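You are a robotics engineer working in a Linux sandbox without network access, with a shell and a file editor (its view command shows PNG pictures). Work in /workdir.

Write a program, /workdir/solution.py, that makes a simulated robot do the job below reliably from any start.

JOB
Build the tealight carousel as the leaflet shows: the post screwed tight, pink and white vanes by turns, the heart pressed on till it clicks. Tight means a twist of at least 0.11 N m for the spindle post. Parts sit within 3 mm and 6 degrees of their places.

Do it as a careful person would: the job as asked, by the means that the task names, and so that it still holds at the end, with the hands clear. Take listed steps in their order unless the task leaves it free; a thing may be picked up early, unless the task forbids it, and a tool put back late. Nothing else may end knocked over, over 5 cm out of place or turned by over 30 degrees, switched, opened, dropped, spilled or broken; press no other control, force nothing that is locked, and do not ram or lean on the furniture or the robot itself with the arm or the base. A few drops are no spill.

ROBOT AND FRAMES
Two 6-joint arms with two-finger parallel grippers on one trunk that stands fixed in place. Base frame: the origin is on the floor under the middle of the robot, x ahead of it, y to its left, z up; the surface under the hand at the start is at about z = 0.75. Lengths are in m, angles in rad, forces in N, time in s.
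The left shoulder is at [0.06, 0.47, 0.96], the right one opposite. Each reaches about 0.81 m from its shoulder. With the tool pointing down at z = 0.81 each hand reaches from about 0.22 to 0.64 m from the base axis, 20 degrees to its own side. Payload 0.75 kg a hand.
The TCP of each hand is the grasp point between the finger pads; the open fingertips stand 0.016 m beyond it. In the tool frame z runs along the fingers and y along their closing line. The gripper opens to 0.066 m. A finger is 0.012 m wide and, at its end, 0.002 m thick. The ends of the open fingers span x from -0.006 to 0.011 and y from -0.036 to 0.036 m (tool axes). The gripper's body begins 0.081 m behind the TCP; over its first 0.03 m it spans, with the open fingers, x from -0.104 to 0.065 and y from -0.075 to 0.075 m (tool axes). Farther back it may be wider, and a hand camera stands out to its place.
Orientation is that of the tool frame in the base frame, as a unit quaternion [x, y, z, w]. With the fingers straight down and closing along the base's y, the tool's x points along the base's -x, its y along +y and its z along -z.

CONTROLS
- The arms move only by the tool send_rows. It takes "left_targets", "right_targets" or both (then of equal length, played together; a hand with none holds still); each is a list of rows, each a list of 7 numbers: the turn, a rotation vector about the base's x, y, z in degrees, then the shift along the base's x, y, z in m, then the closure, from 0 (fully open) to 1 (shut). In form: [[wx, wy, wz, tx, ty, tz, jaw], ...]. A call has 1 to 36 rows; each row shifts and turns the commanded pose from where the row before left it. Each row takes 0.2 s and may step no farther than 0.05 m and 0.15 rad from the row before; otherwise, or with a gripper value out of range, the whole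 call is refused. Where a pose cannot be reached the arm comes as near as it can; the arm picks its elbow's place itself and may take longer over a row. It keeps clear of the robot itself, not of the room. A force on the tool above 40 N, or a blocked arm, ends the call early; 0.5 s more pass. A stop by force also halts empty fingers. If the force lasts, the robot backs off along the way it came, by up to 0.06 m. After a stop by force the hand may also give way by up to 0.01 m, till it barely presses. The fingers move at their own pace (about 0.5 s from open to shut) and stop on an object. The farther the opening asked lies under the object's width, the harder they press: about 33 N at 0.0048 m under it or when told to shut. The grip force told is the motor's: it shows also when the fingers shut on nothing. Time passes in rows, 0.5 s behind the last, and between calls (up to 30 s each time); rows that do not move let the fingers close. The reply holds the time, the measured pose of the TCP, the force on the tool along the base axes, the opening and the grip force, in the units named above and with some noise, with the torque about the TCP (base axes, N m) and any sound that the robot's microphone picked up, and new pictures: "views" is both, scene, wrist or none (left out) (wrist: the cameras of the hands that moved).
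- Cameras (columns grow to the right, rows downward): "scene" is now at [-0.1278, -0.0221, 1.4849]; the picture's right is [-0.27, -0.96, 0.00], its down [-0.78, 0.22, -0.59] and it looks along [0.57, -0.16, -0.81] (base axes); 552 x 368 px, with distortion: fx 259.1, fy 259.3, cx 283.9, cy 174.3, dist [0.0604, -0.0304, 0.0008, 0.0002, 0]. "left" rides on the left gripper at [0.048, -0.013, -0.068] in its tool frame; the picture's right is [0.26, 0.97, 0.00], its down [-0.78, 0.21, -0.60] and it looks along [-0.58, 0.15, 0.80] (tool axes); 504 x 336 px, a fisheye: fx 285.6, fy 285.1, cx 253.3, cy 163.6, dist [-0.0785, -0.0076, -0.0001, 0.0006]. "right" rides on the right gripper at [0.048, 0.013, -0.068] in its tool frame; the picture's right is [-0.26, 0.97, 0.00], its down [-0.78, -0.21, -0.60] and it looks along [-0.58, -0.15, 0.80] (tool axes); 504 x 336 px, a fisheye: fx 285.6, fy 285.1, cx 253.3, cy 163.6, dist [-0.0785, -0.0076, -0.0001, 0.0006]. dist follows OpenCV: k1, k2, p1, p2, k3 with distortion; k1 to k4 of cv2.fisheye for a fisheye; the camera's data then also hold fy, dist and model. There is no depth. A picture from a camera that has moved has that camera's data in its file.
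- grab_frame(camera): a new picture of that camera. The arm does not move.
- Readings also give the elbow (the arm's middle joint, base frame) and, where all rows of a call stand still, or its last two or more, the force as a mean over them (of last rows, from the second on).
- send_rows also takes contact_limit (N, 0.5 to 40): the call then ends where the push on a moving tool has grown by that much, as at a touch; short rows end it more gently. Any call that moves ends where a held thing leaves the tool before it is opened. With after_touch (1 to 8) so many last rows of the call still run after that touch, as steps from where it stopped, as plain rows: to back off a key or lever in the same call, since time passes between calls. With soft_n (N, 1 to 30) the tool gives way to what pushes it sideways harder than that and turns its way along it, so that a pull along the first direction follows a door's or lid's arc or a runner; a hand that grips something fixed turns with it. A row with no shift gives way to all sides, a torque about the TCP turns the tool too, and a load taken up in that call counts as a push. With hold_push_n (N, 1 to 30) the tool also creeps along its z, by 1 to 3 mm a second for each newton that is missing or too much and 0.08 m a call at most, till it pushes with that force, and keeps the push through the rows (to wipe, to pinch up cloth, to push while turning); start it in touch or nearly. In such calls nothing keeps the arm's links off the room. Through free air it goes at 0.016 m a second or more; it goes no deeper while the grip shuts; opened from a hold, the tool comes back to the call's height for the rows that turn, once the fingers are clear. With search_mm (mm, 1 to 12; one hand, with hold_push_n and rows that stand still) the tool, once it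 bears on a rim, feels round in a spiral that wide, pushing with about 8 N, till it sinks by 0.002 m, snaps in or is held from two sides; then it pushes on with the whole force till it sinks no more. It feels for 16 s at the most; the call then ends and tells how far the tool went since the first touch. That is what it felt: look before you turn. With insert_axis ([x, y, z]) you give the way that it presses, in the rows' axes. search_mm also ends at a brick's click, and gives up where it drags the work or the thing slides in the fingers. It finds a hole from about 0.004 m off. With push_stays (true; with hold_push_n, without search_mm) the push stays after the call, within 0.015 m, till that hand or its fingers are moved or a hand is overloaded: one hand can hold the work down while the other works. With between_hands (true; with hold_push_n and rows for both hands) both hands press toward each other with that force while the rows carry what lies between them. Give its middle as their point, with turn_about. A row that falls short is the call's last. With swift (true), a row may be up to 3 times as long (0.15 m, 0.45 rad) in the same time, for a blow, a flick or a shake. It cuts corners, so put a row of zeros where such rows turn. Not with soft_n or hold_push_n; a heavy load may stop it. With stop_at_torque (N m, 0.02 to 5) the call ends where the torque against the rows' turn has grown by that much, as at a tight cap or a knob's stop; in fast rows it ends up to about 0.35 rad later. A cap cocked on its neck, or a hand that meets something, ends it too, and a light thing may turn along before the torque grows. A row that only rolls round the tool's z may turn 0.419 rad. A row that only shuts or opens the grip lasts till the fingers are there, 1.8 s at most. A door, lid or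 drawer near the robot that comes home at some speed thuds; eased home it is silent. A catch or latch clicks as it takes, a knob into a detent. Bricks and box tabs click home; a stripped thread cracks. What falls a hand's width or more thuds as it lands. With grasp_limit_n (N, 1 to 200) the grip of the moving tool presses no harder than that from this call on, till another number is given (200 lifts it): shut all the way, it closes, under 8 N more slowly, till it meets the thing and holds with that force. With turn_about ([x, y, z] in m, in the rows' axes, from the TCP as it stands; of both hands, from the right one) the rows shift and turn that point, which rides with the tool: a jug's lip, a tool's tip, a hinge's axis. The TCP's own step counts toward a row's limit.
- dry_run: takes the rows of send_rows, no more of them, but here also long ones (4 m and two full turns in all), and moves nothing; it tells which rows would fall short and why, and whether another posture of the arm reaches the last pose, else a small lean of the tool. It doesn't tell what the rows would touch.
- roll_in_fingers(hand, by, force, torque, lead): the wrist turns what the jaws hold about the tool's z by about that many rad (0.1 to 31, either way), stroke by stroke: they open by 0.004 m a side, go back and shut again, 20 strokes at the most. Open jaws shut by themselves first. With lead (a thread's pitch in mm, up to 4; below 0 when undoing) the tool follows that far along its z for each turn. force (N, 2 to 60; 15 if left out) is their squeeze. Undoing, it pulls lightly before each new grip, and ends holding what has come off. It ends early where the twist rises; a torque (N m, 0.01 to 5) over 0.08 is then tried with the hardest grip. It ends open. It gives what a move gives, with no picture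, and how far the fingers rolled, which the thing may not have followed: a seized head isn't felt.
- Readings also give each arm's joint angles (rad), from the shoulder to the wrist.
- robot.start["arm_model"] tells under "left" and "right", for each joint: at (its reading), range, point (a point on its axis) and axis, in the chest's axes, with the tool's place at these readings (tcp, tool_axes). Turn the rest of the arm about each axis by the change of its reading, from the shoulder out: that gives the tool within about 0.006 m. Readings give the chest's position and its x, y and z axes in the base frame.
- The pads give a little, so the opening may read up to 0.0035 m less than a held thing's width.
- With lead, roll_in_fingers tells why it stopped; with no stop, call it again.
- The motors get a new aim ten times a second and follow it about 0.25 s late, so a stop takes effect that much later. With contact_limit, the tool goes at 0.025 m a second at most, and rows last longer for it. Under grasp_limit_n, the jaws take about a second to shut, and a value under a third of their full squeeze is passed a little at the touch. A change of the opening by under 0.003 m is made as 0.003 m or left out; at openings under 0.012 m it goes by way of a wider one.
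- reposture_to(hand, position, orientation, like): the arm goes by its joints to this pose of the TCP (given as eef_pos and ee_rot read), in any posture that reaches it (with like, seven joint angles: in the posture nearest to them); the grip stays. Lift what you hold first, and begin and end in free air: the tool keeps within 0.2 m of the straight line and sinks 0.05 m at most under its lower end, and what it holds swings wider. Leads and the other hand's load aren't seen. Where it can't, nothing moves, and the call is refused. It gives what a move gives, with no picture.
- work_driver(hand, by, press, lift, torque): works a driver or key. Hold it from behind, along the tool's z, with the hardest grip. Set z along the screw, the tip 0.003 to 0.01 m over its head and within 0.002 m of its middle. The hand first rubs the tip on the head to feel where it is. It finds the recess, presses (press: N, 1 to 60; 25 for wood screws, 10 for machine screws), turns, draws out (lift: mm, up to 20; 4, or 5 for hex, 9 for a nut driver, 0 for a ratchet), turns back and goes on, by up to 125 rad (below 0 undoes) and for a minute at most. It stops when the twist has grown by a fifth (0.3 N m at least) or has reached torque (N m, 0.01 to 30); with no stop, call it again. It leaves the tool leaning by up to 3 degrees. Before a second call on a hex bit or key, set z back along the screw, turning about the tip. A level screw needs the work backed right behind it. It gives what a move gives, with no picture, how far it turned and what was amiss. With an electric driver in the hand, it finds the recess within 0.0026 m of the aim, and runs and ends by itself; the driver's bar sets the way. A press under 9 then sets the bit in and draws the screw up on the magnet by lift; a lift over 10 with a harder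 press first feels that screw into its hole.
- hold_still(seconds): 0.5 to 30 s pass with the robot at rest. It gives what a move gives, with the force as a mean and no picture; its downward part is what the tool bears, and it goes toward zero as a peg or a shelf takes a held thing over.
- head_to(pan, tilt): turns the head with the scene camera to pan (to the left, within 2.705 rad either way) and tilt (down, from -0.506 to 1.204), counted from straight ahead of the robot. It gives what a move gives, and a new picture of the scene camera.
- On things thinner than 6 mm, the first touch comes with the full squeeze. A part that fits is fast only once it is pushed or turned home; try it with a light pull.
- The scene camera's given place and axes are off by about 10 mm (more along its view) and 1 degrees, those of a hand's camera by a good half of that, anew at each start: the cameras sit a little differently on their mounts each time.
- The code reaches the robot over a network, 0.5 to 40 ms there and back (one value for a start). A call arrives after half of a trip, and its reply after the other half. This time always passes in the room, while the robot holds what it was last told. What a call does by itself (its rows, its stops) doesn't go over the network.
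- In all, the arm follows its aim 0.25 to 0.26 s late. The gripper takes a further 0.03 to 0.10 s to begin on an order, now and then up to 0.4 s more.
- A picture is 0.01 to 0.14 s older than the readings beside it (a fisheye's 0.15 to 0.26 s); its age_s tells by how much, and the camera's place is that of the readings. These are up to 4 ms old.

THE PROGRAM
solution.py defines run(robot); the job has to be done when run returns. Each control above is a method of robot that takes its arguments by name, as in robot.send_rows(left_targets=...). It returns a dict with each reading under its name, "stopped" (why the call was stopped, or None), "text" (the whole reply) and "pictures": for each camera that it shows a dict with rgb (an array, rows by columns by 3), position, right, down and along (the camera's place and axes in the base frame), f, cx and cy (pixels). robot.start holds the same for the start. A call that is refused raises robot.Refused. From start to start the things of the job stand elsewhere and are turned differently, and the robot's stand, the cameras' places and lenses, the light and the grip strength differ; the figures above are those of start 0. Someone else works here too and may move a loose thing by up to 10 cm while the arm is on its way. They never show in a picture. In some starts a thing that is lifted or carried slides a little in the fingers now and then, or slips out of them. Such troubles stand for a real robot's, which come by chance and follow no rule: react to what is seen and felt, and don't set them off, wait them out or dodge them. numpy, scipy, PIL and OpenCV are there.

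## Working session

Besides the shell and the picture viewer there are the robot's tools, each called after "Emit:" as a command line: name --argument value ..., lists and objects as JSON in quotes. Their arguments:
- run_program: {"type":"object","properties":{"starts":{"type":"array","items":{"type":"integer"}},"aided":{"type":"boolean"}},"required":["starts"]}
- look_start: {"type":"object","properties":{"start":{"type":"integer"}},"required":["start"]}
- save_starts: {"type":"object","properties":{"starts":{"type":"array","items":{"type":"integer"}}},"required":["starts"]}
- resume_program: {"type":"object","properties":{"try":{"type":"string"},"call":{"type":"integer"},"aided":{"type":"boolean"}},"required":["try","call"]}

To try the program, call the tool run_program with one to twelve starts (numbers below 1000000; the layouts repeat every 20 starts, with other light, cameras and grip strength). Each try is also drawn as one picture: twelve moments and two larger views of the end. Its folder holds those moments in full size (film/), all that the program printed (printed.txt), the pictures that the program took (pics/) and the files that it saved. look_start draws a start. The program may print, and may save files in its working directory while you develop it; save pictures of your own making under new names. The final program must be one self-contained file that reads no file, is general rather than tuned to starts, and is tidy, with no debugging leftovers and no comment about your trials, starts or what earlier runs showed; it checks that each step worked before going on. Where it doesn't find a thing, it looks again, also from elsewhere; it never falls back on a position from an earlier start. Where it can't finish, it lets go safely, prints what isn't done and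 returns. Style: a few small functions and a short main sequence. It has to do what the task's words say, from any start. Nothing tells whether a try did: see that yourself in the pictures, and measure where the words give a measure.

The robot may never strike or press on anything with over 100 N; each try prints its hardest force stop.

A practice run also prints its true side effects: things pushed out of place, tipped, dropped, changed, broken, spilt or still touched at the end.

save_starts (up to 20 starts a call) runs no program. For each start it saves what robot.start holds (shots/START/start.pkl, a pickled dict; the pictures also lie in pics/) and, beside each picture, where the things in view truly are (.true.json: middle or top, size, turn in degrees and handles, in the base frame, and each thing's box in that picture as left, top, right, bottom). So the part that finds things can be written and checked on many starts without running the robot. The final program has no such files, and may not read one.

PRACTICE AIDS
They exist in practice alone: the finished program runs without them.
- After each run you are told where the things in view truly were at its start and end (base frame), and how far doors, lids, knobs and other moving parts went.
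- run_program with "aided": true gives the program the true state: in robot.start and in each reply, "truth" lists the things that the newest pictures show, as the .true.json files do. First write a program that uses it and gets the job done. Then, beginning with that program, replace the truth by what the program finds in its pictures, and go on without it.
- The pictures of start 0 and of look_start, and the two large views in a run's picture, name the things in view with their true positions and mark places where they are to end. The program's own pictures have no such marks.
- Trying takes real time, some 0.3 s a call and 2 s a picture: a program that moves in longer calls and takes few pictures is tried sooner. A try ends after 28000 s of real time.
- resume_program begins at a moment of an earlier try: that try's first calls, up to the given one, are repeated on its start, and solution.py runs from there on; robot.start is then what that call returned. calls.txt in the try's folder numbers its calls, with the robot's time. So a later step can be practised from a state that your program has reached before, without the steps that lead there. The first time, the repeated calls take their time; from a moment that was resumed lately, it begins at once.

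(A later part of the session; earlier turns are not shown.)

Emit:
run_program --starts '[110,111,112,113,114,115,116,117,118,119,120,126]'

```text
start 110: the program ran to its end; ended at 2132 s after 1013 calls; force stops 0; side effects: none; picture: runs/046_start110/film.png
truly, at the start (base frame, m): pink tealight middle [0.349, 0.154, 0.77], turned -52.0 degrees; pink tealight middle [0.35, 0.08, 0.77], turned -90.0 degrees; pink tealight middle [0.356, -0.038, 0.77], turned -54.0 degrees; pink tealight middle [0.321, -0.147, 0.77], turned 171.0 degrees; rotor hub middle [0.576, -0.125, 0.768], turned -57.0 degrees; pink vane middle [0.456, -0.135, 0.78], turned 0.0 degrees; white vane middle [0.456, 0.205, 0.78], turned 0.0 degrees; pink vane middle [0.456, 0.267, 0.78], turned 0.0 degrees; white vane middle [0.446, -0.287, 0.77], turned -114.0 degrees; pink vane middle [0.549, -0.321, 0.77], turned 162.0 degrees; white vane middle [0.508, 0.35, 0.77], turned 74.0 degrees; spindle post middle [0.58, 0.185, 0.828], turned -90.0 degrees; heart finial middle [0.622, -0.197, 0.767], turned -69.0 degrees; carousel kit board middle [0.47, 0.035, 0.764], turned -90.0 degrees; carousel plinth middle [0.49, 0.035, 0.775], turned -90.0 degrees
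truly, at the end (base frame, m): pink tealight middle [0.453, 0.076, 0.786], turned -28.0 degrees; pink tealight middle [0.45, 0.0, 0.786], turned -123.0 degrees; pink tealight middle [0.528, 0.073, 0.786], turned -16.0 degrees; rotor hub middle [0.489, 0.037, 0.887], turned -32.0 degrees; pink vane middle [0.537, 0.007, 0.897], turned -32.0 degrees; white vane middle [0.539, 0.064, 0.897], turned 28.0 degrees; pink vane middle [0.438, 0.01, 0.895], turned -152.0 degrees; white vane middle [0.487, -0.02, 0.896], turned -92.0 degrees; pink vane middle [0.49, 0.094, 0.896], turned 88.0 degrees; white vane middle [0.44, 0.067, 0.895], turned 148.0 degrees; spindle post middle [0.489, 0.037, 0.849], turned -133.0 degrees; heart finial middle [0.489, 0.037, 0.923], turned 88.0 degrees
Trouble with the heart pressed on: the heart or the hub is not where it should be
The carousel is built.

start 111: the program ran to its end; ended at 2364 s after 1081 calls; force stops 0; side effects: none; picture: runs/046_start111/film.png
truly, at the start (base frame, m): pink tealight middle [0.287, 0.051, 0.767], turned 155.0 degrees; pink tealight middle [0.35, 0.03, 0.77], turned -90.0 degrees; pink tealight middle [0.313, -0.038, 0.77], turned 101.0 degrees; pink tealight middle [0.334, -0.222, 0.77], turned 84.0 degrees; rotor hub middle [0.552, -0.179, 0.768], turned -40.0 degrees; pink vane middle [0.427, -0.131, 0.77], turned 19.0 degrees; white vane middle [0.465, 0.125, 0.77], turned -149.0 degrees; pink vane middle [0.456, 0.217, 0.78], turned 0.0 degrees; white vane middle [0.421, -0.266, 0.778], turned -26.0 degrees; pink vane middle [0.395, -0.359, 0.77], turned 42.0 degrees; white vane middle [0.4, 0.306, 0.77], turned 179.0 degrees; spindle post middle [0.58, 0.135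, 0.828], turned -90.0 degrees; heart finial middle [0.528, -0.287, 0.767], turned 28.0 degrees; carousel plinth middle [0.49, -0.015, 0.775], turned -90.0 degrees; carousel kit board middle [0.47, -0.015, 0.764], turned -90.0 degrees
truly, at the end (base frame, m): pink tealight middle [0.453, -0.052, 0.786], turned 85.0 degrees; pink tealight middle [0.529, 0.024, 0.786], turned -17.0 degrees; pink tealight middle [0.529, -0.053, 0.786], turned 115.0 degrees; pink tealight middle [0.453, 0.024, 0.786], turned 42.0 degrees; rotor hub middle [0.491, -0.014, 0.887], turned -103.0 degrees; pink vane middle [0.436, -0.03, 0.895], turned -163.0 degrees; white vane middle [0.545, 0.002, 0.897], turned 17.0 degrees; pink vane middle [0.532, -0.053, 0.897], turned -43.0 degrees; white vane middle [0.449, 0.025, 0.895], turned 137.0 degrees; pink vane middle [0.504, 0.041, 0.896], turned 77.0 degrees; white vane middle [0.478, -0.07, 0.896], turned -103.0 degrees; spindle post middle [0.491, -0.014, 0.849], turned -105.0 degrees; heart finial middle [0.491, -0.014, 0.923], turned 89.0 degrees
Trouble with a white vane in the hub: the white vane is not where it should be
Trouble with the heart pressed on: the right arm was stopped in row 7 (right hand): the held thing left the tool; the commanded pose is now the measured one
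The carousel is built.

start 112: the program ran to its end; ended at 1936 s after 869 calls; force stops 0; side effects: none; picture: runs/046_start112/film.png
truly, at the start (base frame, m): pink tealight middle [0.336, 0.075, 0.77], turned 42.0 degrees; pink tealight middle [0.319, -0.02, 0.77], turned 57.0 degrees; pink tealight middle [0.294, -0.163, 0.769], turned 141.0 degrees; pink tealight middle [0.361, -0.254, 0.77], turned -69.0 degrees; rotor hub middle [0.552, -0.22, 0.768], turned 172.0 degrees; pink vane middle [0.456, -0.235, 0.78], turned 0.0 degrees; white vane middle [0.479, 0.078, 0.77], turned -81.0 degrees; pink vane middle [0.456, 0.167, 0.78], turned 0.0 degrees; white vane middle [0.502, -0.298, 0.77], turned -4.0 degrees; pink vane middle [0.444, -0.438, 0.764], turned -17.0 degrees; white vane middle [0.467, 0.257, 0.77], turned 66.0 degrees; spindle post middle [0.58, 0.085, 0.828], turned -90.0 degrees; heart finial middle [0.349, -0.35, 0.767], turned 167.0 degrees; carousel kit board middle [0.47, -0.065, 0.764], turned -90.0 degrees; carousel plinth middle [0.49, -0.065, 0.775], turned -90.0 degrees; carousel leaflet middle [0.761, -0.062, 0.883], turned -92.0 degrees
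truly, at the end (base frame, m): pink tealight middle [0.453, -0.102, 0.786], turned 26.0 degrees; pink tealight middle [0.529, -0.103, 0.786], turned 1.0 degrees; pink tealight middle [0.455, -0.026, 0.786], turned 30.0 degrees; pink tealight middle [0.53, -0.026, 0.786], turned -138.0 degrees; rotor hub middle [0.492, -0.065, 0.887], turned 80.0 degrees; pink vane middle [0.438, -0.084, 0.895], turned -160.0 degrees; white vane middle [0.448, -0.028, 0.896], turned 140.0 degrees; pink vane middle [0.502, -0.009, 0.897], turned 80.0 degrees; white vane middle [0.545, -0.045, 0.897], turned 20.0 degrees; pink vane middle [0.535, -0.102, 0.896], turned -40.0 degrees; white vane middle [0.482, -0.121, 0.895], turned -100.0 degrees; spindle post middle [0.492, -0.064, 0.849], turned -125.0 degrees; heart finial middle [0.492, -0.064, 0.923], turned 89.0 degrees
The carousel is built.

start 113: the program ran to its end; ended at 2053 s after 949 calls; force stops 0; side effects: none; picture: runs/046_start113/film.png
truly, at the start (base frame, m): pink tealight middle [0.34, 0.119, 0.767], turned -4.0 degrees; pink tealight middle [0.376, 0.036, 0.77], turned -68.0 degrees; pink tealight middle [0.334, -0.059, 0.766], turned -124.0 degrees; pink tealight middle [0.337, -0.198, 0.767], turned 155.0 degrees; rotor hub middle [0.598, -0.374, 0.768], turned -53.0 degrees; pink vane middle [0.506, -0.185, 0.78], turned 0.0 degrees; white vane middle [0.493, 0.129, 0.766], turned 4.0 degrees; pink vane middle [0.409, 0.197, 0.77], turned -164.0 degrees; white vane middle [0.409, -0.225, 0.77], turned 105.0 degrees; pink vane middle [0.417, -0.332, 0.77], turned 115.0 degrees; white vane middle [0.561, 0.259, 0.77], turned -91.0 degrees; spindle post middle [0.63,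 0.135, 0.828], turned -90.0 degrees; heart finial middle [0.577, -0.28, 0.767], turned -13.0 degrees; carousel kit board middle [0.52, -0.015, 0.764], turned -90.0 degrees; carousel plinth middle [0.54, -0.015, 0.775], turned -90.0 degrees
truly, at the end (base frame, m): pink tealight middle [0.578, -0.052, 0.786], turned -84.0 degrees; pink tealight middle [0.577, 0.024, 0.786], turned -89.0 degrees; pink tealight middle [0.502, 0.023, 0.786], turned -61.0 degrees; pink tealight middle [0.502, -0.052, 0.786], turned 54.0 degrees; rotor hub middle [0.54, -0.014, 0.887], turned -91.0 degrees; pink vane middle [0.54, 0.043, 0.896], turned 89.0 degrees; white vane middle [0.539, -0.071, 0.896], turned -91.0 degrees; pink vane middle [0.588, -0.043, 0.897], turned -31.0 degrees; white vane middle [0.589, 0.015, 0.897], turned 30.0 degrees; pink vane middle [0.489, -0.041, 0.895], turned -151.0 degrees; white vane middle [0.49, 0.015, 0.895], turned 149.0 degrees; spindle post middle [0.54, -0.014, 0.849], turned -115.0 degrees; heart finial middle [0.54, -0.014, 0.923], turned 92.0 degrees
Trouble with a pink vane in the hub: the fingers missed the pink vane
The carousel is built.

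start 114: the program ran to its end; ended at 3442 s after 1532 calls; force stops 0; side effects: none; picture: runs/046_start114/film.png
truly, at the start (base frame, m): pink tealight middle [0.35, 0.12, 0.77], turned -90.0 degrees; pink tealight middle [0.29, 0.08, 0.767], turned -172.0 degrees; pink tealight middle [0.292, -0.074, 0.768], turned 50.0 degrees; pink tealight middle [0.381, -0.145, 0.77], turned 83.0 degrees; rotor hub middle [0.636, -0.33, 0.768], turned -70.0 degrees; pink vane middle [0.479, -0.131, 0.77], turned 1.0 degrees; white vane middle [0.515, 0.137, 0.77], turned 73.0 degrees; pink vane middle [0.456, 0.217, 0.78], turned 0.0 degrees; white vane middle [0.507, -0.249, 0.766], turned -24.0 degrees; pink vane middle [0.477, -0.337, 0.766], turned 93.0 degrees; white vane middle [0.554, 0.295, 0.77], turned -23.0 degrees; spindle post middle [0.58, 0.135, 0.828], turned -90.0 degrees; heart finial middle [0.624, -0.156, 0.767], turned -35.0 degrees; carousel plinth middle [0.49, -0.015, 0.775], turned -90.0 degrees; carousel kit board middle [0.47, -0.015, 0.764], turned -90.0 degrees
truly, at the end (base frame, m): pink tealight middle [0.528, -0.053, 0.786], turned -157.0 degrees; pink tealight middle [0.452, -0.053, 0.786], turned 117.0 degrees; pink tealight middle [0.528, 0.023, 0.786], turned 112.0 degrees; pink tealight middle [0.452, 0.023, 0.786], turned 30.0 degrees; rotor hub middle [0.491, -0.015, 0.887], turned 43.0 degrees; pink vane middle [0.504, -0.07, 0.896], turned -77.0 degrees; white vane middle [0.546, -0.031, 0.895], turned -17.0 degrees; pink vane middle [0.533, 0.024, 0.895], turned 43.0 degrees; white vane middle [0.364, -0.334, 0.766], turned -104.0 degrees; pink vane middle [0.436, 0.002, 0.897], turned 163.0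 degrees; white vane middle [0.478, 0.041, 0.896], turned 103.0 degrees; spindle post middle [0.49, -0.015, 0.849], turned -90.0 degrees; heart finial middle [0.624, -0.156, 0.767], turned -35.0 degrees
Trouble with the hub on the spindle: the hub does not sit in its place
Trouble with a white vane in the hub: the fingers missed the white vane
Trouble with a white vane in the hub: the white vane has not stayed where it was put
Trouble with a white vane in the hub: the white vane is not where it should be
Trouble with a white vane in the hub: the white vane has not stayed where it was put
Trouble with a white vane in the hub: the white vane is not where it should be
Trouble with a white vane in the hub: the white vane has not stayed where it was put
Trouble with a white vane in the hub: a white vane is missing
Trouble with a white vane in the hub: a white vane is missing
Not done: a white vane in the hub; the heart pressed on

start 115: the program ran to its end; ended at 2042 s after 937 calls; force stops 0; side effects: none; picture: runs/046_start115/film.png
truly, at the start (base frame, m): pink tealight middle [0.4, 0.17, 0.77], turned -90.0 degrees; pink tealight middle [0.381, 0.068, 0.77], turned 126.0 degrees; pink tealight middle [0.398, -0.04, 0.77], turned 174.0 degrees; pink tealight middle [0.336, -0.086, 0.766], turned -18.0 degrees; rotor hub middle [0.63, -0.115, 0.768], turned -90.0 degrees; pink vane middle [0.506, -0.135, 0.78], turned 0.0 degrees; white vane middle [0.506, 0.205, 0.78], turned 0.0 degrees; pink vane middle [0.506, 0.267, 0.78], turned 0.0 degrees; white vane middle [0.506, -0.197, 0.78], turned 0.0 degrees; pink vane middle [0.551, -0.272, 0.77], turned 55.0 degrees; white vane middle [0.591, 0.346, 0.77], turned -119.0 degrees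; spindle post middle [0.63, 0.185, 0.828], turned -90.0 degrees; heart finial middle [0.396, -0.148, 0.767], turned -60.0 degrees; carousel kit board middle [0.52, 0.035, 0.764], turned -90.0 degrees; carousel plinth middle [0.54, 0.035, 0.775], turned -90.0 degrees
truly, at the end (base frame, m): pink tealight middle [0.579, 0.073, 0.786], turned -1.0 degrees; pink tealight middle [0.503, -0.002, 0.786], turned 140.0 degrees; pink tealight middle [0.504, 0.074, 0.786], turned -178.0 degrees; rotor hub middle [0.541, 0.036, 0.887], turned 25.0 degrees; pink vane middle [0.546, 0.093, 0.896], turned 85.0 degrees; white vane middle [0.593, 0.06, 0.897], turned 25.0 degrees; pink vane middle [0.489, 0.012, 0.895], turned -155.0 degrees; white vane middle [0.495, 0.069, 0.895], turned 145.0 degrees; pink vane middle [0.588, 0.003, 0.897], turned -35.0 degrees; white vane middle [0.536, -0.021, 0.896], turned -95.0 degrees; spindle post middle [0.542, 0.036, 0.849], turned -115.0 degrees; heart finial middle [0.542, 0.036, 0.923], turned 86.0 degrees
The carousel is built.

start 116: the program ran to its end; ended at 2173 s after 1000 calls; force stops 0; side effects: none; picture: runs/046_start116/film.png
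truly, at the start (base frame, m): pink tealight middle [0.323, 0.235, 0.77], turned -117.0 degrees; pink tealight middle [0.32, 0.162, 0.77], turned -49.0 degrees; pink tealight middle [0.324, 0.012, 0.77], turned 56.0 degrees; pink tealight middle [0.291, -0.066, 0.768], turned -62.0 degrees; rotor hub middle [0.62, -0.245, 0.768], turned -134.0 degrees; pink vane middle [0.456, -0.085, 0.78], turned 0.0 degrees; white vane middle [0.456, 0.255, 0.78], turned 0.0 degrees; pink vane middle [0.456, 0.317, 0.78], turned 0.0 degrees; white vane middle [0.456, -0.147, 0.78], turned 0.0 degrees; pink vane middle [0.363, -0.18, 0.77], turned 87.0 degrees; white vane middle [0.54, 0.391, 0.77], turned 108.0 degrees; spindle post middle [0.58, 0.235, 0.828], turned -90.0 degrees; heart finial middle [0.603, 0.121, 0.767], turned 30.0 degrees; carousel kit board middle [0.47, 0.085, 0.764], turned -90.0 degrees; carousel plinth middle [0.49, 0.085, 0.775], turned -90.0 degrees; carousel leaflet middle [0.792, 0.134, 0.883], turned -91.0 degrees
truly, at the end (base frame, m): pink tealight middle [0.453, 0.046, 0.786], turned -74.0 degrees; pink tealight middle [0.454, 0.123, 0.786], turned -53.0 degrees; pink tealight middle [0.529, 0.122, 0.786], turned 84.0 degrees; pink tealight middle [0.529, 0.046, 0.786], turned 24.0 degrees; rotor hub middle [0.491, 0.085, 0.887], turned -98.0 degrees; pink vane middle [0.536, 0.05, 0.897], turned -38.0 degrees; white vane middle [0.483, 0.028, 0.896], turned -98.0 degrees; pink vane middle [0.438, 0.063, 0.895], turned -158.0 degrees; white vane middle [0.446, 0.12, 0.895], turned 142.0 degrees; pink vane middle [0.498, 0.141, 0.896], turned 82.0 degrees; white vane middle [0.543, 0.107, 0.897], turned 22.0 degrees; spindle post middle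 [0.491, 0.085, 0.849], turned -95.0 degrees; heart finial middle [0.491, 0.085, 0.923], turned 89.0 degrees
The carousel is built.

start 117: the program ran to its end; ended at 2205 s after 988 calls; force stops 0; side effects: none; picture: runs/046_start117/film.png
truly, at the start (base frame, m): pink tealight middle [0.359, 0.185, 0.77], turned 73.0 degrees; pink tealight middle [0.35, 0.13, 0.77], turned -90.0 degrees; pink tealight middle [0.302, 0.029, 0.77], turned 5.0 degrees; pink tealight middle [0.293, -0.032, 0.768], turned 71.0 degrees; rotor hub middle [0.572, -0.094, 0.768], turned -87.0 degrees; pink vane middle [0.456, -0.085, 0.78], turned 0.0 degrees; white vane middle [0.456, 0.242, 0.775], turned 142.0 degrees; pink vane middle [0.5, 0.317, 0.77], turned 175.0 degrees; white vane middle [0.427, -0.141, 0.776], turned 175.0 degrees; pink vane middle [0.456, -0.209, 0.78], turned 0.0 degrees; white vane middle [0.437, 0.456, 0.761], turned 98.0 degrees; spindle post middle [0.58, 0.235, 0.828], turned -90.0 degrees; heart finial middle [0.613, 0.113, 0.767], turned 114.0 degrees; carousel plinth middle [0.49, 0.085, 0.775], turned -90.0 degrees; carousel kit board middle [0.47, 0.085, 0.764], turned -90.0 degrees
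truly, at the end (base frame, m): pink tealight middle [0.452, 0.123, 0.786], turned 75.0 degrees; pink tealight middle [0.453, 0.047, 0.786], turned -3.0 degrees; pink tealight middle [0.528, 0.124, 0.786], turned 22.0 degrees; pink tealight middle [0.528, 0.047, 0.786], turned 150.0 degrees; rotor hub middle [0.49, 0.085, 0.887], turned -35.0 degrees; pink vane middle [0.438, 0.062, 0.895], turned -155.0 degrees; white vane middle [0.485, 0.029, 0.896], turned -95.0 degrees; pink vane middle [0.495, 0.142, 0.896], turned 85.0 degrees; white vane middle [0.542, 0.109, 0.897], turned 25.0 degrees; pink vane middle [0.537, 0.053, 0.897], turned -35.0 degrees; white vane middle [0.443, 0.119, 0.895], turned 145.0 degrees; spindle post middle [0.49, 0.085, 0.849], turned -99.0 degrees; heart finial middle [0.49, 0.085, 0.923], turned 89.0 degrees
Trouble with a tealight in its ring: the tealight is not where it should be
The carousel is built.

start 118: the program ran to its end; ended at 1947 s after 903 calls; force stops 0; side effects: none; picture: runs/046_start118/film.png
truly, at the start (base frame, m): pink tealight middle [0.289, 0.137, 0.767], turned 178.0 degrees; pink tealight middle [0.347, 0.048, 0.77], turned -91.0 degrees; pink tealight middle [0.366, -0.097, 0.77], turned -129.0 degrees; pink tealight middle [0.287, -0.17, 0.767], turned -12.0 degrees; rotor hub middle [0.329, -0.267, 0.768], turned -5.0 degrees; pink vane middle [0.456, -0.185, 0.78], turned 0.0 degrees; white vane middle [0.483, 0.13, 0.77], turned -159.0 degrees; pink vane middle [0.456, 0.217, 0.78], turned 0.0 degrees; white vane middle [0.456, -0.247, 0.78], turned 0.0 degrees; pink vane middle [0.528, -0.351, 0.766], turned -95.0 degrees; white vane middle [0.433, 0.36, 0.761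], turned -40.0 degrees; spindle post middle [0.58, 0.135, 0.828], turned -90.0 degrees; heart finial middle [0.516, -0.126, 0.767], turned 148.0 degrees; carousel kit board middle [0.47, -0.015, 0.764], turned -90.0 degrees; carousel plinth middle [0.49, -0.015, 0.775], turned -90.0 degrees
truly, at the end (base frame, m): pink tealight middle [0.527, -0.052, 0.786], turned 100.0 degrees; pink tealight middle [0.451, -0.051, 0.786], turned -103.0 degrees; pink tealight middle [0.452, 0.025, 0.786], turned -113.0 degrees; pink tealight middle [0.528, 0.023, 0.786], turned 42.0 degrees; rotor hub middle [0.489, -0.014, 0.887], turned -140.0 degrees; pink vane middle [0.533, 0.022, 0.897], turned 40.0 degrees; white vane middle [0.479, 0.042, 0.896], turned 100.0 degrees; pink vane middle [0.498, -0.071, 0.896], turned -81.0 degrees; white vane middle [0.445, -0.051, 0.895], turned -140.0 degrees; pink vane middle [0.435, 0.005, 0.895], turned 160.0 degrees; white vane middle [0.542, -0.036, 0.898], turned -23.0 degrees; spindle post middle [0.489, -0.014, 0.849], turned -119.0 degrees; heart finial middle [0.489, -0.014, 0.923], turned 90.0 degrees
The carousel is built.

start 119: the program ran to its end; ended at 2028 s after 934 calls; force stops 0; side effects: none; picture: runs/046_start119/film.png
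truly, at the start (base frame, m): pink tealight middle [0.287, 0.187, 0.767], turned -88.0 degrees; pink tealight middle [0.339, 0.092, 0.77], turned -67.0 degrees; pink tealight middle [0.35, -0.01, 0.77], turned -90.0 degrees; pink tealight middle [0.288, -0.027, 0.767], turned -4.0 degrees; rotor hub middle [0.58, -0.115, 0.768], turned -90.0 degrees; pink vane middle [0.444, -0.115, 0.77], turned -26.0 degrees; white vane middle [0.514, 0.189, 0.77], turned -25.0 degrees; pink vane middle [0.456, 0.267, 0.78], turned 0.0 degrees; white vane middle [0.456, -0.197, 0.78], turned 0.0 degrees; pink vane middle [0.395, -0.288, 0.765], turned -98.0 degrees; white vane middle [0.41, 0.368, 0.771], turned -167.0 degrees; spindle post middle [0.58, 0.185, 0.828], turned -90.0 degrees; heart finial middle [0.316, -0.145, 0.767], turned 18.0 degrees; carousel plinth middle [0.49, 0.035, 0.775], turned -90.0 degrees; carousel kit board middle [0.47, 0.035, 0.764], turned -90.0 degrees
truly, at the end (base frame, m): pink tealight middle [0.53, -0.001, 0.786], turned 33.0 degrees; pink tealight middle [0.454, -0.001, 0.786], turned -82.0 degrees; pink tealight middle [0.453, 0.074, 0.786], turned -68.0 degrees; pink tealight middle [0.529, 0.075, 0.786], turned 90.0 degrees; rotor hub middle [0.491, 0.037, 0.887], turned 23.0 degrees; pink vane middle [0.499, 0.093, 0.897], turned 83.0 degrees; white vane middle [0.484, -0.02, 0.895], turned -97.0 degrees; pink vane middle [0.438, 0.015, 0.895], turned -158.0 degrees; white vane middle [0.544, 0.059, 0.897], turned 23.0 degrees; pink vane middle [0.536, 0.002, 0.896], turned -37.0 degrees; white vane middle [0.445, 0.071, 0.896], turned 142.0 degrees; spindle post middle [0.491, 0.037, 0.849], turned -118.0 degrees; heart finial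 middle [0.491, 0.037, 0.923], turned 86.0 degrees
The carousel is built.

start 120: the program ran to its end; ended at 2085 s after 966 calls; force stops 0; side effects: none; picture: runs/046_start120/film.png
truly, at the start (base frame, m): pink tealight middle [0.386, 0.081, 0.77], turned -117.0 degrees; pink tealight middle [0.346, -0.031, 0.77], turned -105.0 degrees; pink tealight middle [0.318, -0.108, 0.77], turned -34.0 degrees; pink tealight middle [0.305, -0.192, 0.77], turned 0.0 degrees; rotor hub middle [0.543, -0.379, 0.768], turned -10.0 degrees; pink vane middle [0.459, -0.179, 0.77], turned -10.0 degrees; white vane middle [0.552, 0.16, 0.77], turned 55.0 degrees; pink vane middle [0.456, 0.167, 0.78], turned 0.0 degrees; white vane middle [0.515, -0.29, 0.77], turned 7.0 degrees; pink vane middle [0.449, -0.438, 0.766], turned -162.0 degrees; white vane middle [0.501, 0.248, 0.77], turned 149.0 degrees; spindle post middle [0.58, 0.085, 0.828], turned -90.0 degrees; heart finial middle [0.378, -0.389, 0.767], turned -99.0 degrees; carousel kit board middle [0.47, -0.065, 0.764], turned -90.0 degrees; carousel plinth middle [0.49, -0.065, 0.775], turned -90.0 degrees
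truly, at the end (base frame, m): pink tealight middle [0.529, -0.027, 0.786], turned -125.0 degrees; pink tealight middle [0.453, -0.102, 0.786], turned -119.0 degrees; pink tealight middle [0.529, -0.103, 0.786], turned -35.0 degrees; pink tealight middle [0.453, -0.026, 0.786], turned 80.0 degrees; rotor hub middle [0.491, -0.064, 0.887], turned -111.0 degrees; pink vane middle [0.434, -0.074, 0.895], turned -171.0 degrees; white vane middle [0.547, -0.056, 0.897], turned 9.0 degrees; pink vane middle [0.509, -0.011, 0.898], turned 71.0 degrees; white vane middle [0.47, -0.118, 0.895], turned -111.0 degrees; pink vane middle [0.527, -0.109, 0.896], turned -51.0 degrees; white vane middle [0.455, -0.02, 0.896], turned 129.0 degrees; spindle post middle [0.491, -0.064, 0.849], turned -86.0 degrees; heart finial middle [0.491, -0.064, 0.923], turned 90.0 degrees
The carousel is built.

start 126: the program ran to its end; ended at 2055 s after 959 calls; force stops 0; side effects: none; picture: runs/046_start126/film.png
truly, at the start (base frame, m): pink tealight middle [0.36, 0.165, 0.77], turned -49.0 degrees; pink tealight middle [0.33, 0.075, 0.77], turned 123.0 degrees; pink tealight middle [0.329, 0.008, 0.77], turned 30.0 degrees; pink tealight middle [0.359, -0.069, 0.77], turned 23.0 degrees; rotor hub middle [0.58, -0.301, 0.768], turned -13.0 degrees; pink vane middle [0.47, -0.103, 0.77], turned -172.0 degrees; white vane middle [0.402, 0.233, 0.77], turned 8.0 degrees; pink vane middle [0.551, 0.309, 0.77], turned 85.0 degrees; white vane middle [0.456, -0.197, 0.78], turned 0.0 degrees; pink vane middle [0.481, -0.291, 0.77], turned 86.0 degrees; white vane middle [0.468, 0.36, 0.77], turned -48.0 degrees; spindle post middle [0.58, 0.185, 0.828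], turned -90.0 degrees; heart finial middle [0.623, 0.11, 0.767], turned 38.0 degrees; carousel plinth middle [0.49, 0.035, 0.775], turned -90.0 degrees; carousel kit board middle [0.47, 0.035, 0.764], turned -90.0 degrees
truly, at the end (base frame, m): pink tealight middle [0.452, -0.003, 0.786], turned -119.0 degrees; pink tealight middle [0.452, 0.074, 0.786], turned 34.0 degrees; pink tealight middle [0.528, 0.073, 0.786], turned 51.0 degrees; rotor hub middle [0.49, 0.036, 0.887], turned 25.0 degrees; pink vane middle [0.537, 0.004, 0.897], turned -35.0 degrees; white vane middle [0.443, 0.068, 0.895], turned 146.0 degrees; pink vane middle [0.494, 0.093, 0.895], turned 85.0 degrees; white vane middle [0.54, 0.063, 0.897], turned 30.0 degrees; pink vane middle [0.438, 0.011, 0.896], turned -154.0 degrees; white vane middle [0.485, -0.021, 0.897], turned -94.0 degrees; spindle post middle [0.49, 0.035, 0.849], turned -113.0 degrees; heart finial middle [0.49, 0.035, 0.923], turned 88.0 degrees
The carousel is built.
```

```bash
cd /workdir; ls runs/046_start114 runs/046_start114/film | head -40; ls runs/046_start114/pics | wc -l; grep -n "head_to\|reposture" runs/046_start114/calls.txt | wc -l; sed -n 1,6p runs/046_start114/calls.txt | cut -c1-200; tail -3 runs/046_start114/calls.txt | cut -c1-200; cat dev/mont.py
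```

```text
runs/046_start114:
calls.txt
film
film.png
pics
printed.txt
solution.py

runs/046_start114/film:
00_0s.png
01_75s.png
02_151s.png
03_307s.png
04_581s.png
05_898s.png
06_1121s.png
07_1533s.png
08_2099s.png
09_2725s.png
10_3025s.png
11_3442s.png
952
5
1 1.1 s head_to
2 4.8 s send_rows
3 5.5 s send_rows
4 8.3 s send_rows
5 9.1 s send_rows
6 13.9 s send_rows
1530 3438.0 s send_rows
1531 3438.8 s send_rows
1532 3441.7 s send_rows
import sys,cv2,numpy as np
# usage: mont.py out scale cols rot files...
out,sc,cols,rot=sys.argv[1],float(sys.argv[2]),int(sys.argv[3]),int(sys.argv[4])
ims=[]
for f in sys.argv[5:]:
    im=cv2.imread(f)
    if rot and 'scene' not in f: im=im[::-1,::-1]
    im=cv2.resize(im,(int(504*sc),int(336*sc)),interpolation=cv2.INTER_CUBIC)
    cv2.putText(im,f.split('/')[-1][:-4],(5,20),0,0.6,(0,255,255),2)
    ims.append(im)
while len(ims)%cols: ims.append(ims[0]*0)
cv2.imwrite(out,np.vstack([np.hstack(ims[i:i+cols]) for i in range(0,len(ims),cols)]))
```

View /workdir/runs/046_start114/film.png

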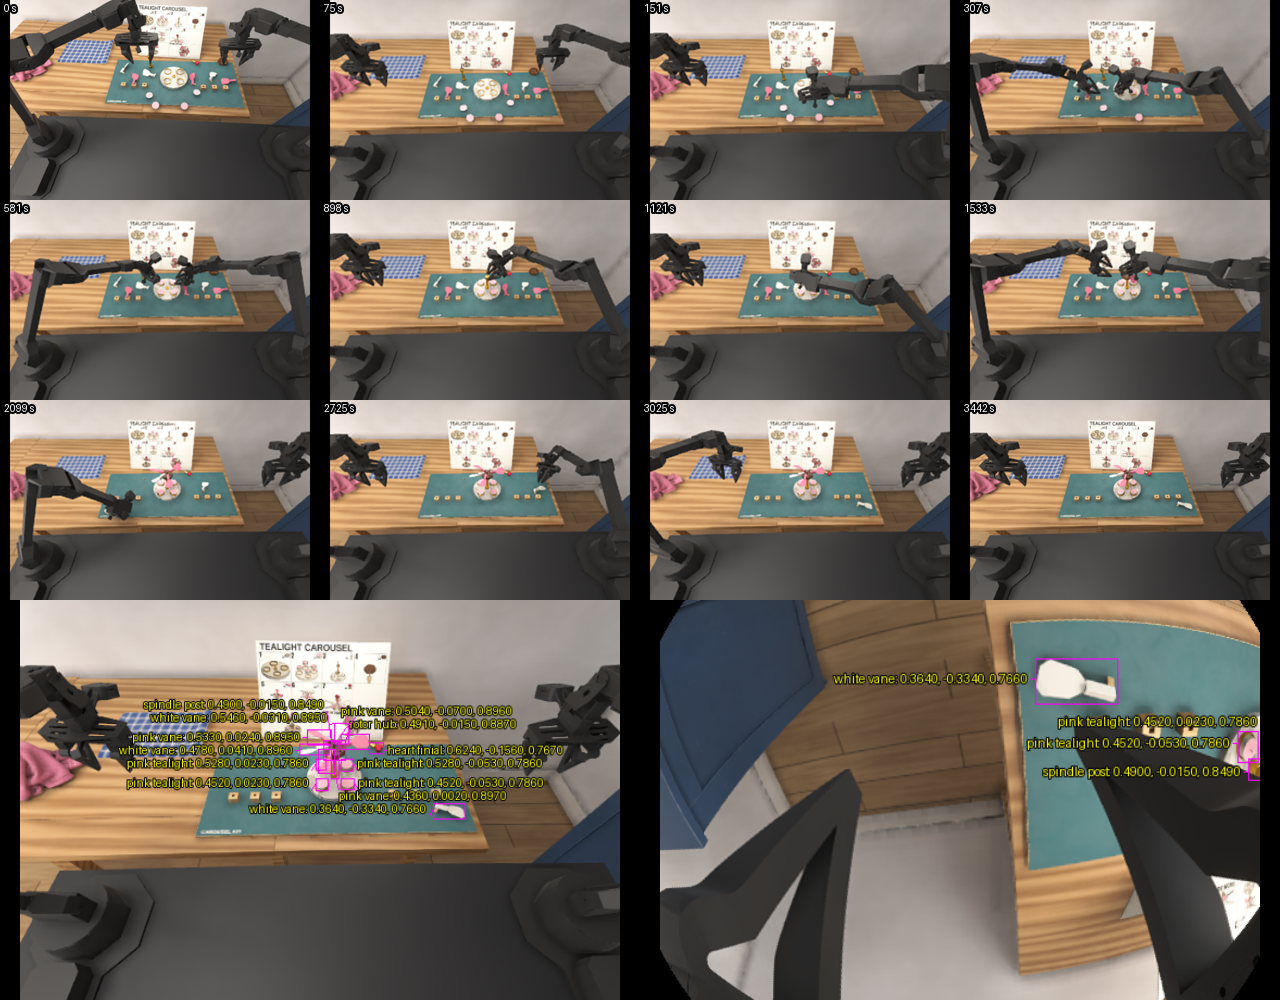

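```bash
cd /workdir; ls runs/046_start114/pics/*.png | tail -200 | xargs -n1 basename | tr '\n' ' '; cat runs/046_start114/pics/$(ls runs/046_start114/pics | grep json | tail -1)
```

```text
180_left.png 180_right.png 192_left.png 192_right.png 199_left.png 199_right.png 211_left.png 211_right.png 216_left.png 216_right.png 220_left.png 220_right.png 227_left.png 227_right.png 229_left.png 229_right.png 232_left.png 232_right.png 237_right.png 240_right.png 249_right.png 253_left.png 253_right.png 258_left.png 258_right.png 262_left.png 262_right.png 268_left.png 268_right.png 275_left.png 275_right.png 278_left.png 278_right.png 284_left.png 284_right.png 288_left.png 288_right.png 292_left.png 292_right.png 296_left.png 299_left.png 309_left.png 313_left.png 313_right.png 324_left.png 324_right.png 330_left.png 330_right.png 337_left.png 337_right.png 343_left.png 343_right.png 351_left.png 351_right.png 358_left.png 358_right.png 362_left.png 362_right.png 366_left.png 369_left.png 377_left.png 379_left.png 385_left.png 387_left.png 390_left.png 394_left.png 403_left.png 407_left.png 407_right.png 409_left.png 409_right.png 414_left.png 414_right.png 416_left.png 416_right.png 419_left.png 419_right.png 422_left.png 422_right.png 426_left.png 426_right.png 432_right.png 435_right.png 454_right.png 456_right.png 476_right.png 479_right.png 499_right.png 501_right.png 520_right.png 522_right.png 541_right.png 543_right.png 564_right.png 566_right.png 583_right.png 586_right.png 594_right.png 598_left.png 598_right.png 608_left.png 608_right.png 610_left.png 610_right.png 619_left.png 619_right.png 633_left.png 633_right.png 651_left.png 651_right.png 661_left.png 663_left.png 665_left.png 667_left.png 669_left.png 671_left.png 673_left.png 675_left.png 677_left.png 682_right.png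 684_right.png 686_right.png 688_right.png 690_right.png 692_right.png 694_right.png 696_right.png 698_right.png 701_right.png 705_right.png 720_left.png 720_right.png 723_right.png 726_right.png 732_right.png 734_right.png 740_right.png 742_right.png 746_right.png 749_right.png 757_right.png 759_right.png 766_right.png 768_right.png 771_right.png 775_right.png 781_right.png 786_left.png 786_right.png 790_left.png 790_right.png 801_left.png 801_right.png 808_left.png 808_right.png 812_right.png 815_right.png 822_right.png 824_right.png 832_right.png 834_right.png 842_right.png 846_left.png 849_left.png 857_left.png 861_left.png 861_right.png 870_left.png 870_right.png 874_left.png 874_right.png 879_left.png 879_right.png 883_left.png 886_left.png 894_left.png 896_left.png 902_left.png 904_left.png 914_left.png 923_right.png 927_left.png 930_left.png 936_left.png 940_left.png 940_right.png 946_left.png 946_right.png 951_left.png 951_right.png 955_left.png 959_left.png 967_left.png 970_left.png 978_left.png 980_left.png 983_left.png 987_left.png 996_left.png 998_left.png {"position": [0.3363, 0.3632, 0.8732], "right": [-0.2791, 0.6669, -0.6909], "down": [0.8755, 0.4722, 0.1022], "along": [0.3945, -0.5764, -0.7157], "f": 285.6, "cx": 253.3, "cy": 163.6, "fy": 285.1, "dist": [-0.0785, -0.0076, -0.0001, 0.0006], "model": "fisheye", "age_s": 0.255}
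```

```bash
cd /workdir; ls runs/046_start114/pics/*.png | xargs -n1 basename | sort -n | awk -F_ '$1>=1100' | sed 's/_left.png/L/; s/_right.png/R/' | tr '\n' ' '; ls -a runs/046_start114/pics | grep -v "png$" | sed 's/^[0-9]*_//' | sort | uniq -c
```

```text
1102L 1107L 1107R 1111L 1111R 1122L 1122R 1129L 1129R 1133R 1136R 1153L 1155L 1157L 1159L 1161L 1163L 1165L 1167L 1170L 1174R 1176R 1178R 1180R 1182R 1184R 1186R 1188R 1190R 1193R 1196R 1204R 1206R 1212R 1214R 1218L 1220L 1222L 1225L 1227L 1229L 1231L 1233L 1235L 1239R 1241R 1243R 1245R 1247R 1249R 1251R 1253R 1255R 1264L 1268R 1271R 1278R 1281R 1284R 1292R 1294R 1298L 1300L 1302L 1304L 1306L 1308L 1310L 1312L 1314L 1318R 1320R 1322R 1324R 1326R 1328R 1330R 1332R 1334R 1337R 1340R 1348R 1351R 1353R 1359R 1361R 1365L 1367L 1369L 1371L 1373L 1375L 1377L 1379L 1381L 1385R 1387R 1389R 1391R 1393R 1395R 1397R 1399R 1401R 1406L 1408L 1410L 1412L 1414L 1416L 1418L 1420L 1422L 1426R 1428R 1430R 1432R 1434R 1436R 1438R 1440R 1442R 1446L 1448L 1450L 1452L 1454L 1457L 1459L 1461L 1463L 1467R 1469R 1471R 1473R 1475R 1477R 1479R 1481R 1483R 1487L 1489L 1491L 1493L 1495L 1497L 1499L 1501L 1503L 1507R 1509R 1511R 1513R 1515R 1517R 1519R 1521R 1524R 1528L 1530L 1532L 1534L 1536L 1538L 1540L 1542L 1544L 1548R 1550R 1552R 1554R 1556R 1558R 1560R 1562R 1564R 1568L 1570L 1572L 1574L 1577L 1579L 1581L 1583L 1585L 1589R 1591R 1593R 1595R 1597R 1599R 1601R 1603R 1605R       1 .
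      1 ..
    227 left.json
    247 right.json
      2 scene.json
```

```bash
cd /workdir; rm -f v/*.png; P=runs/046_start114/pics; python dev/mont.py v/a.png 0.8 4 1 $(for n in 1133 1136 1193 1196 1204 1206 1212 1214 1268 1271 1278 1281 1284 1292 1294 1337 1340 1348 1351 1353 1359 1361 1389 1391; do echo $P/${n}_right.png; done)
```

```text
(no output)
```

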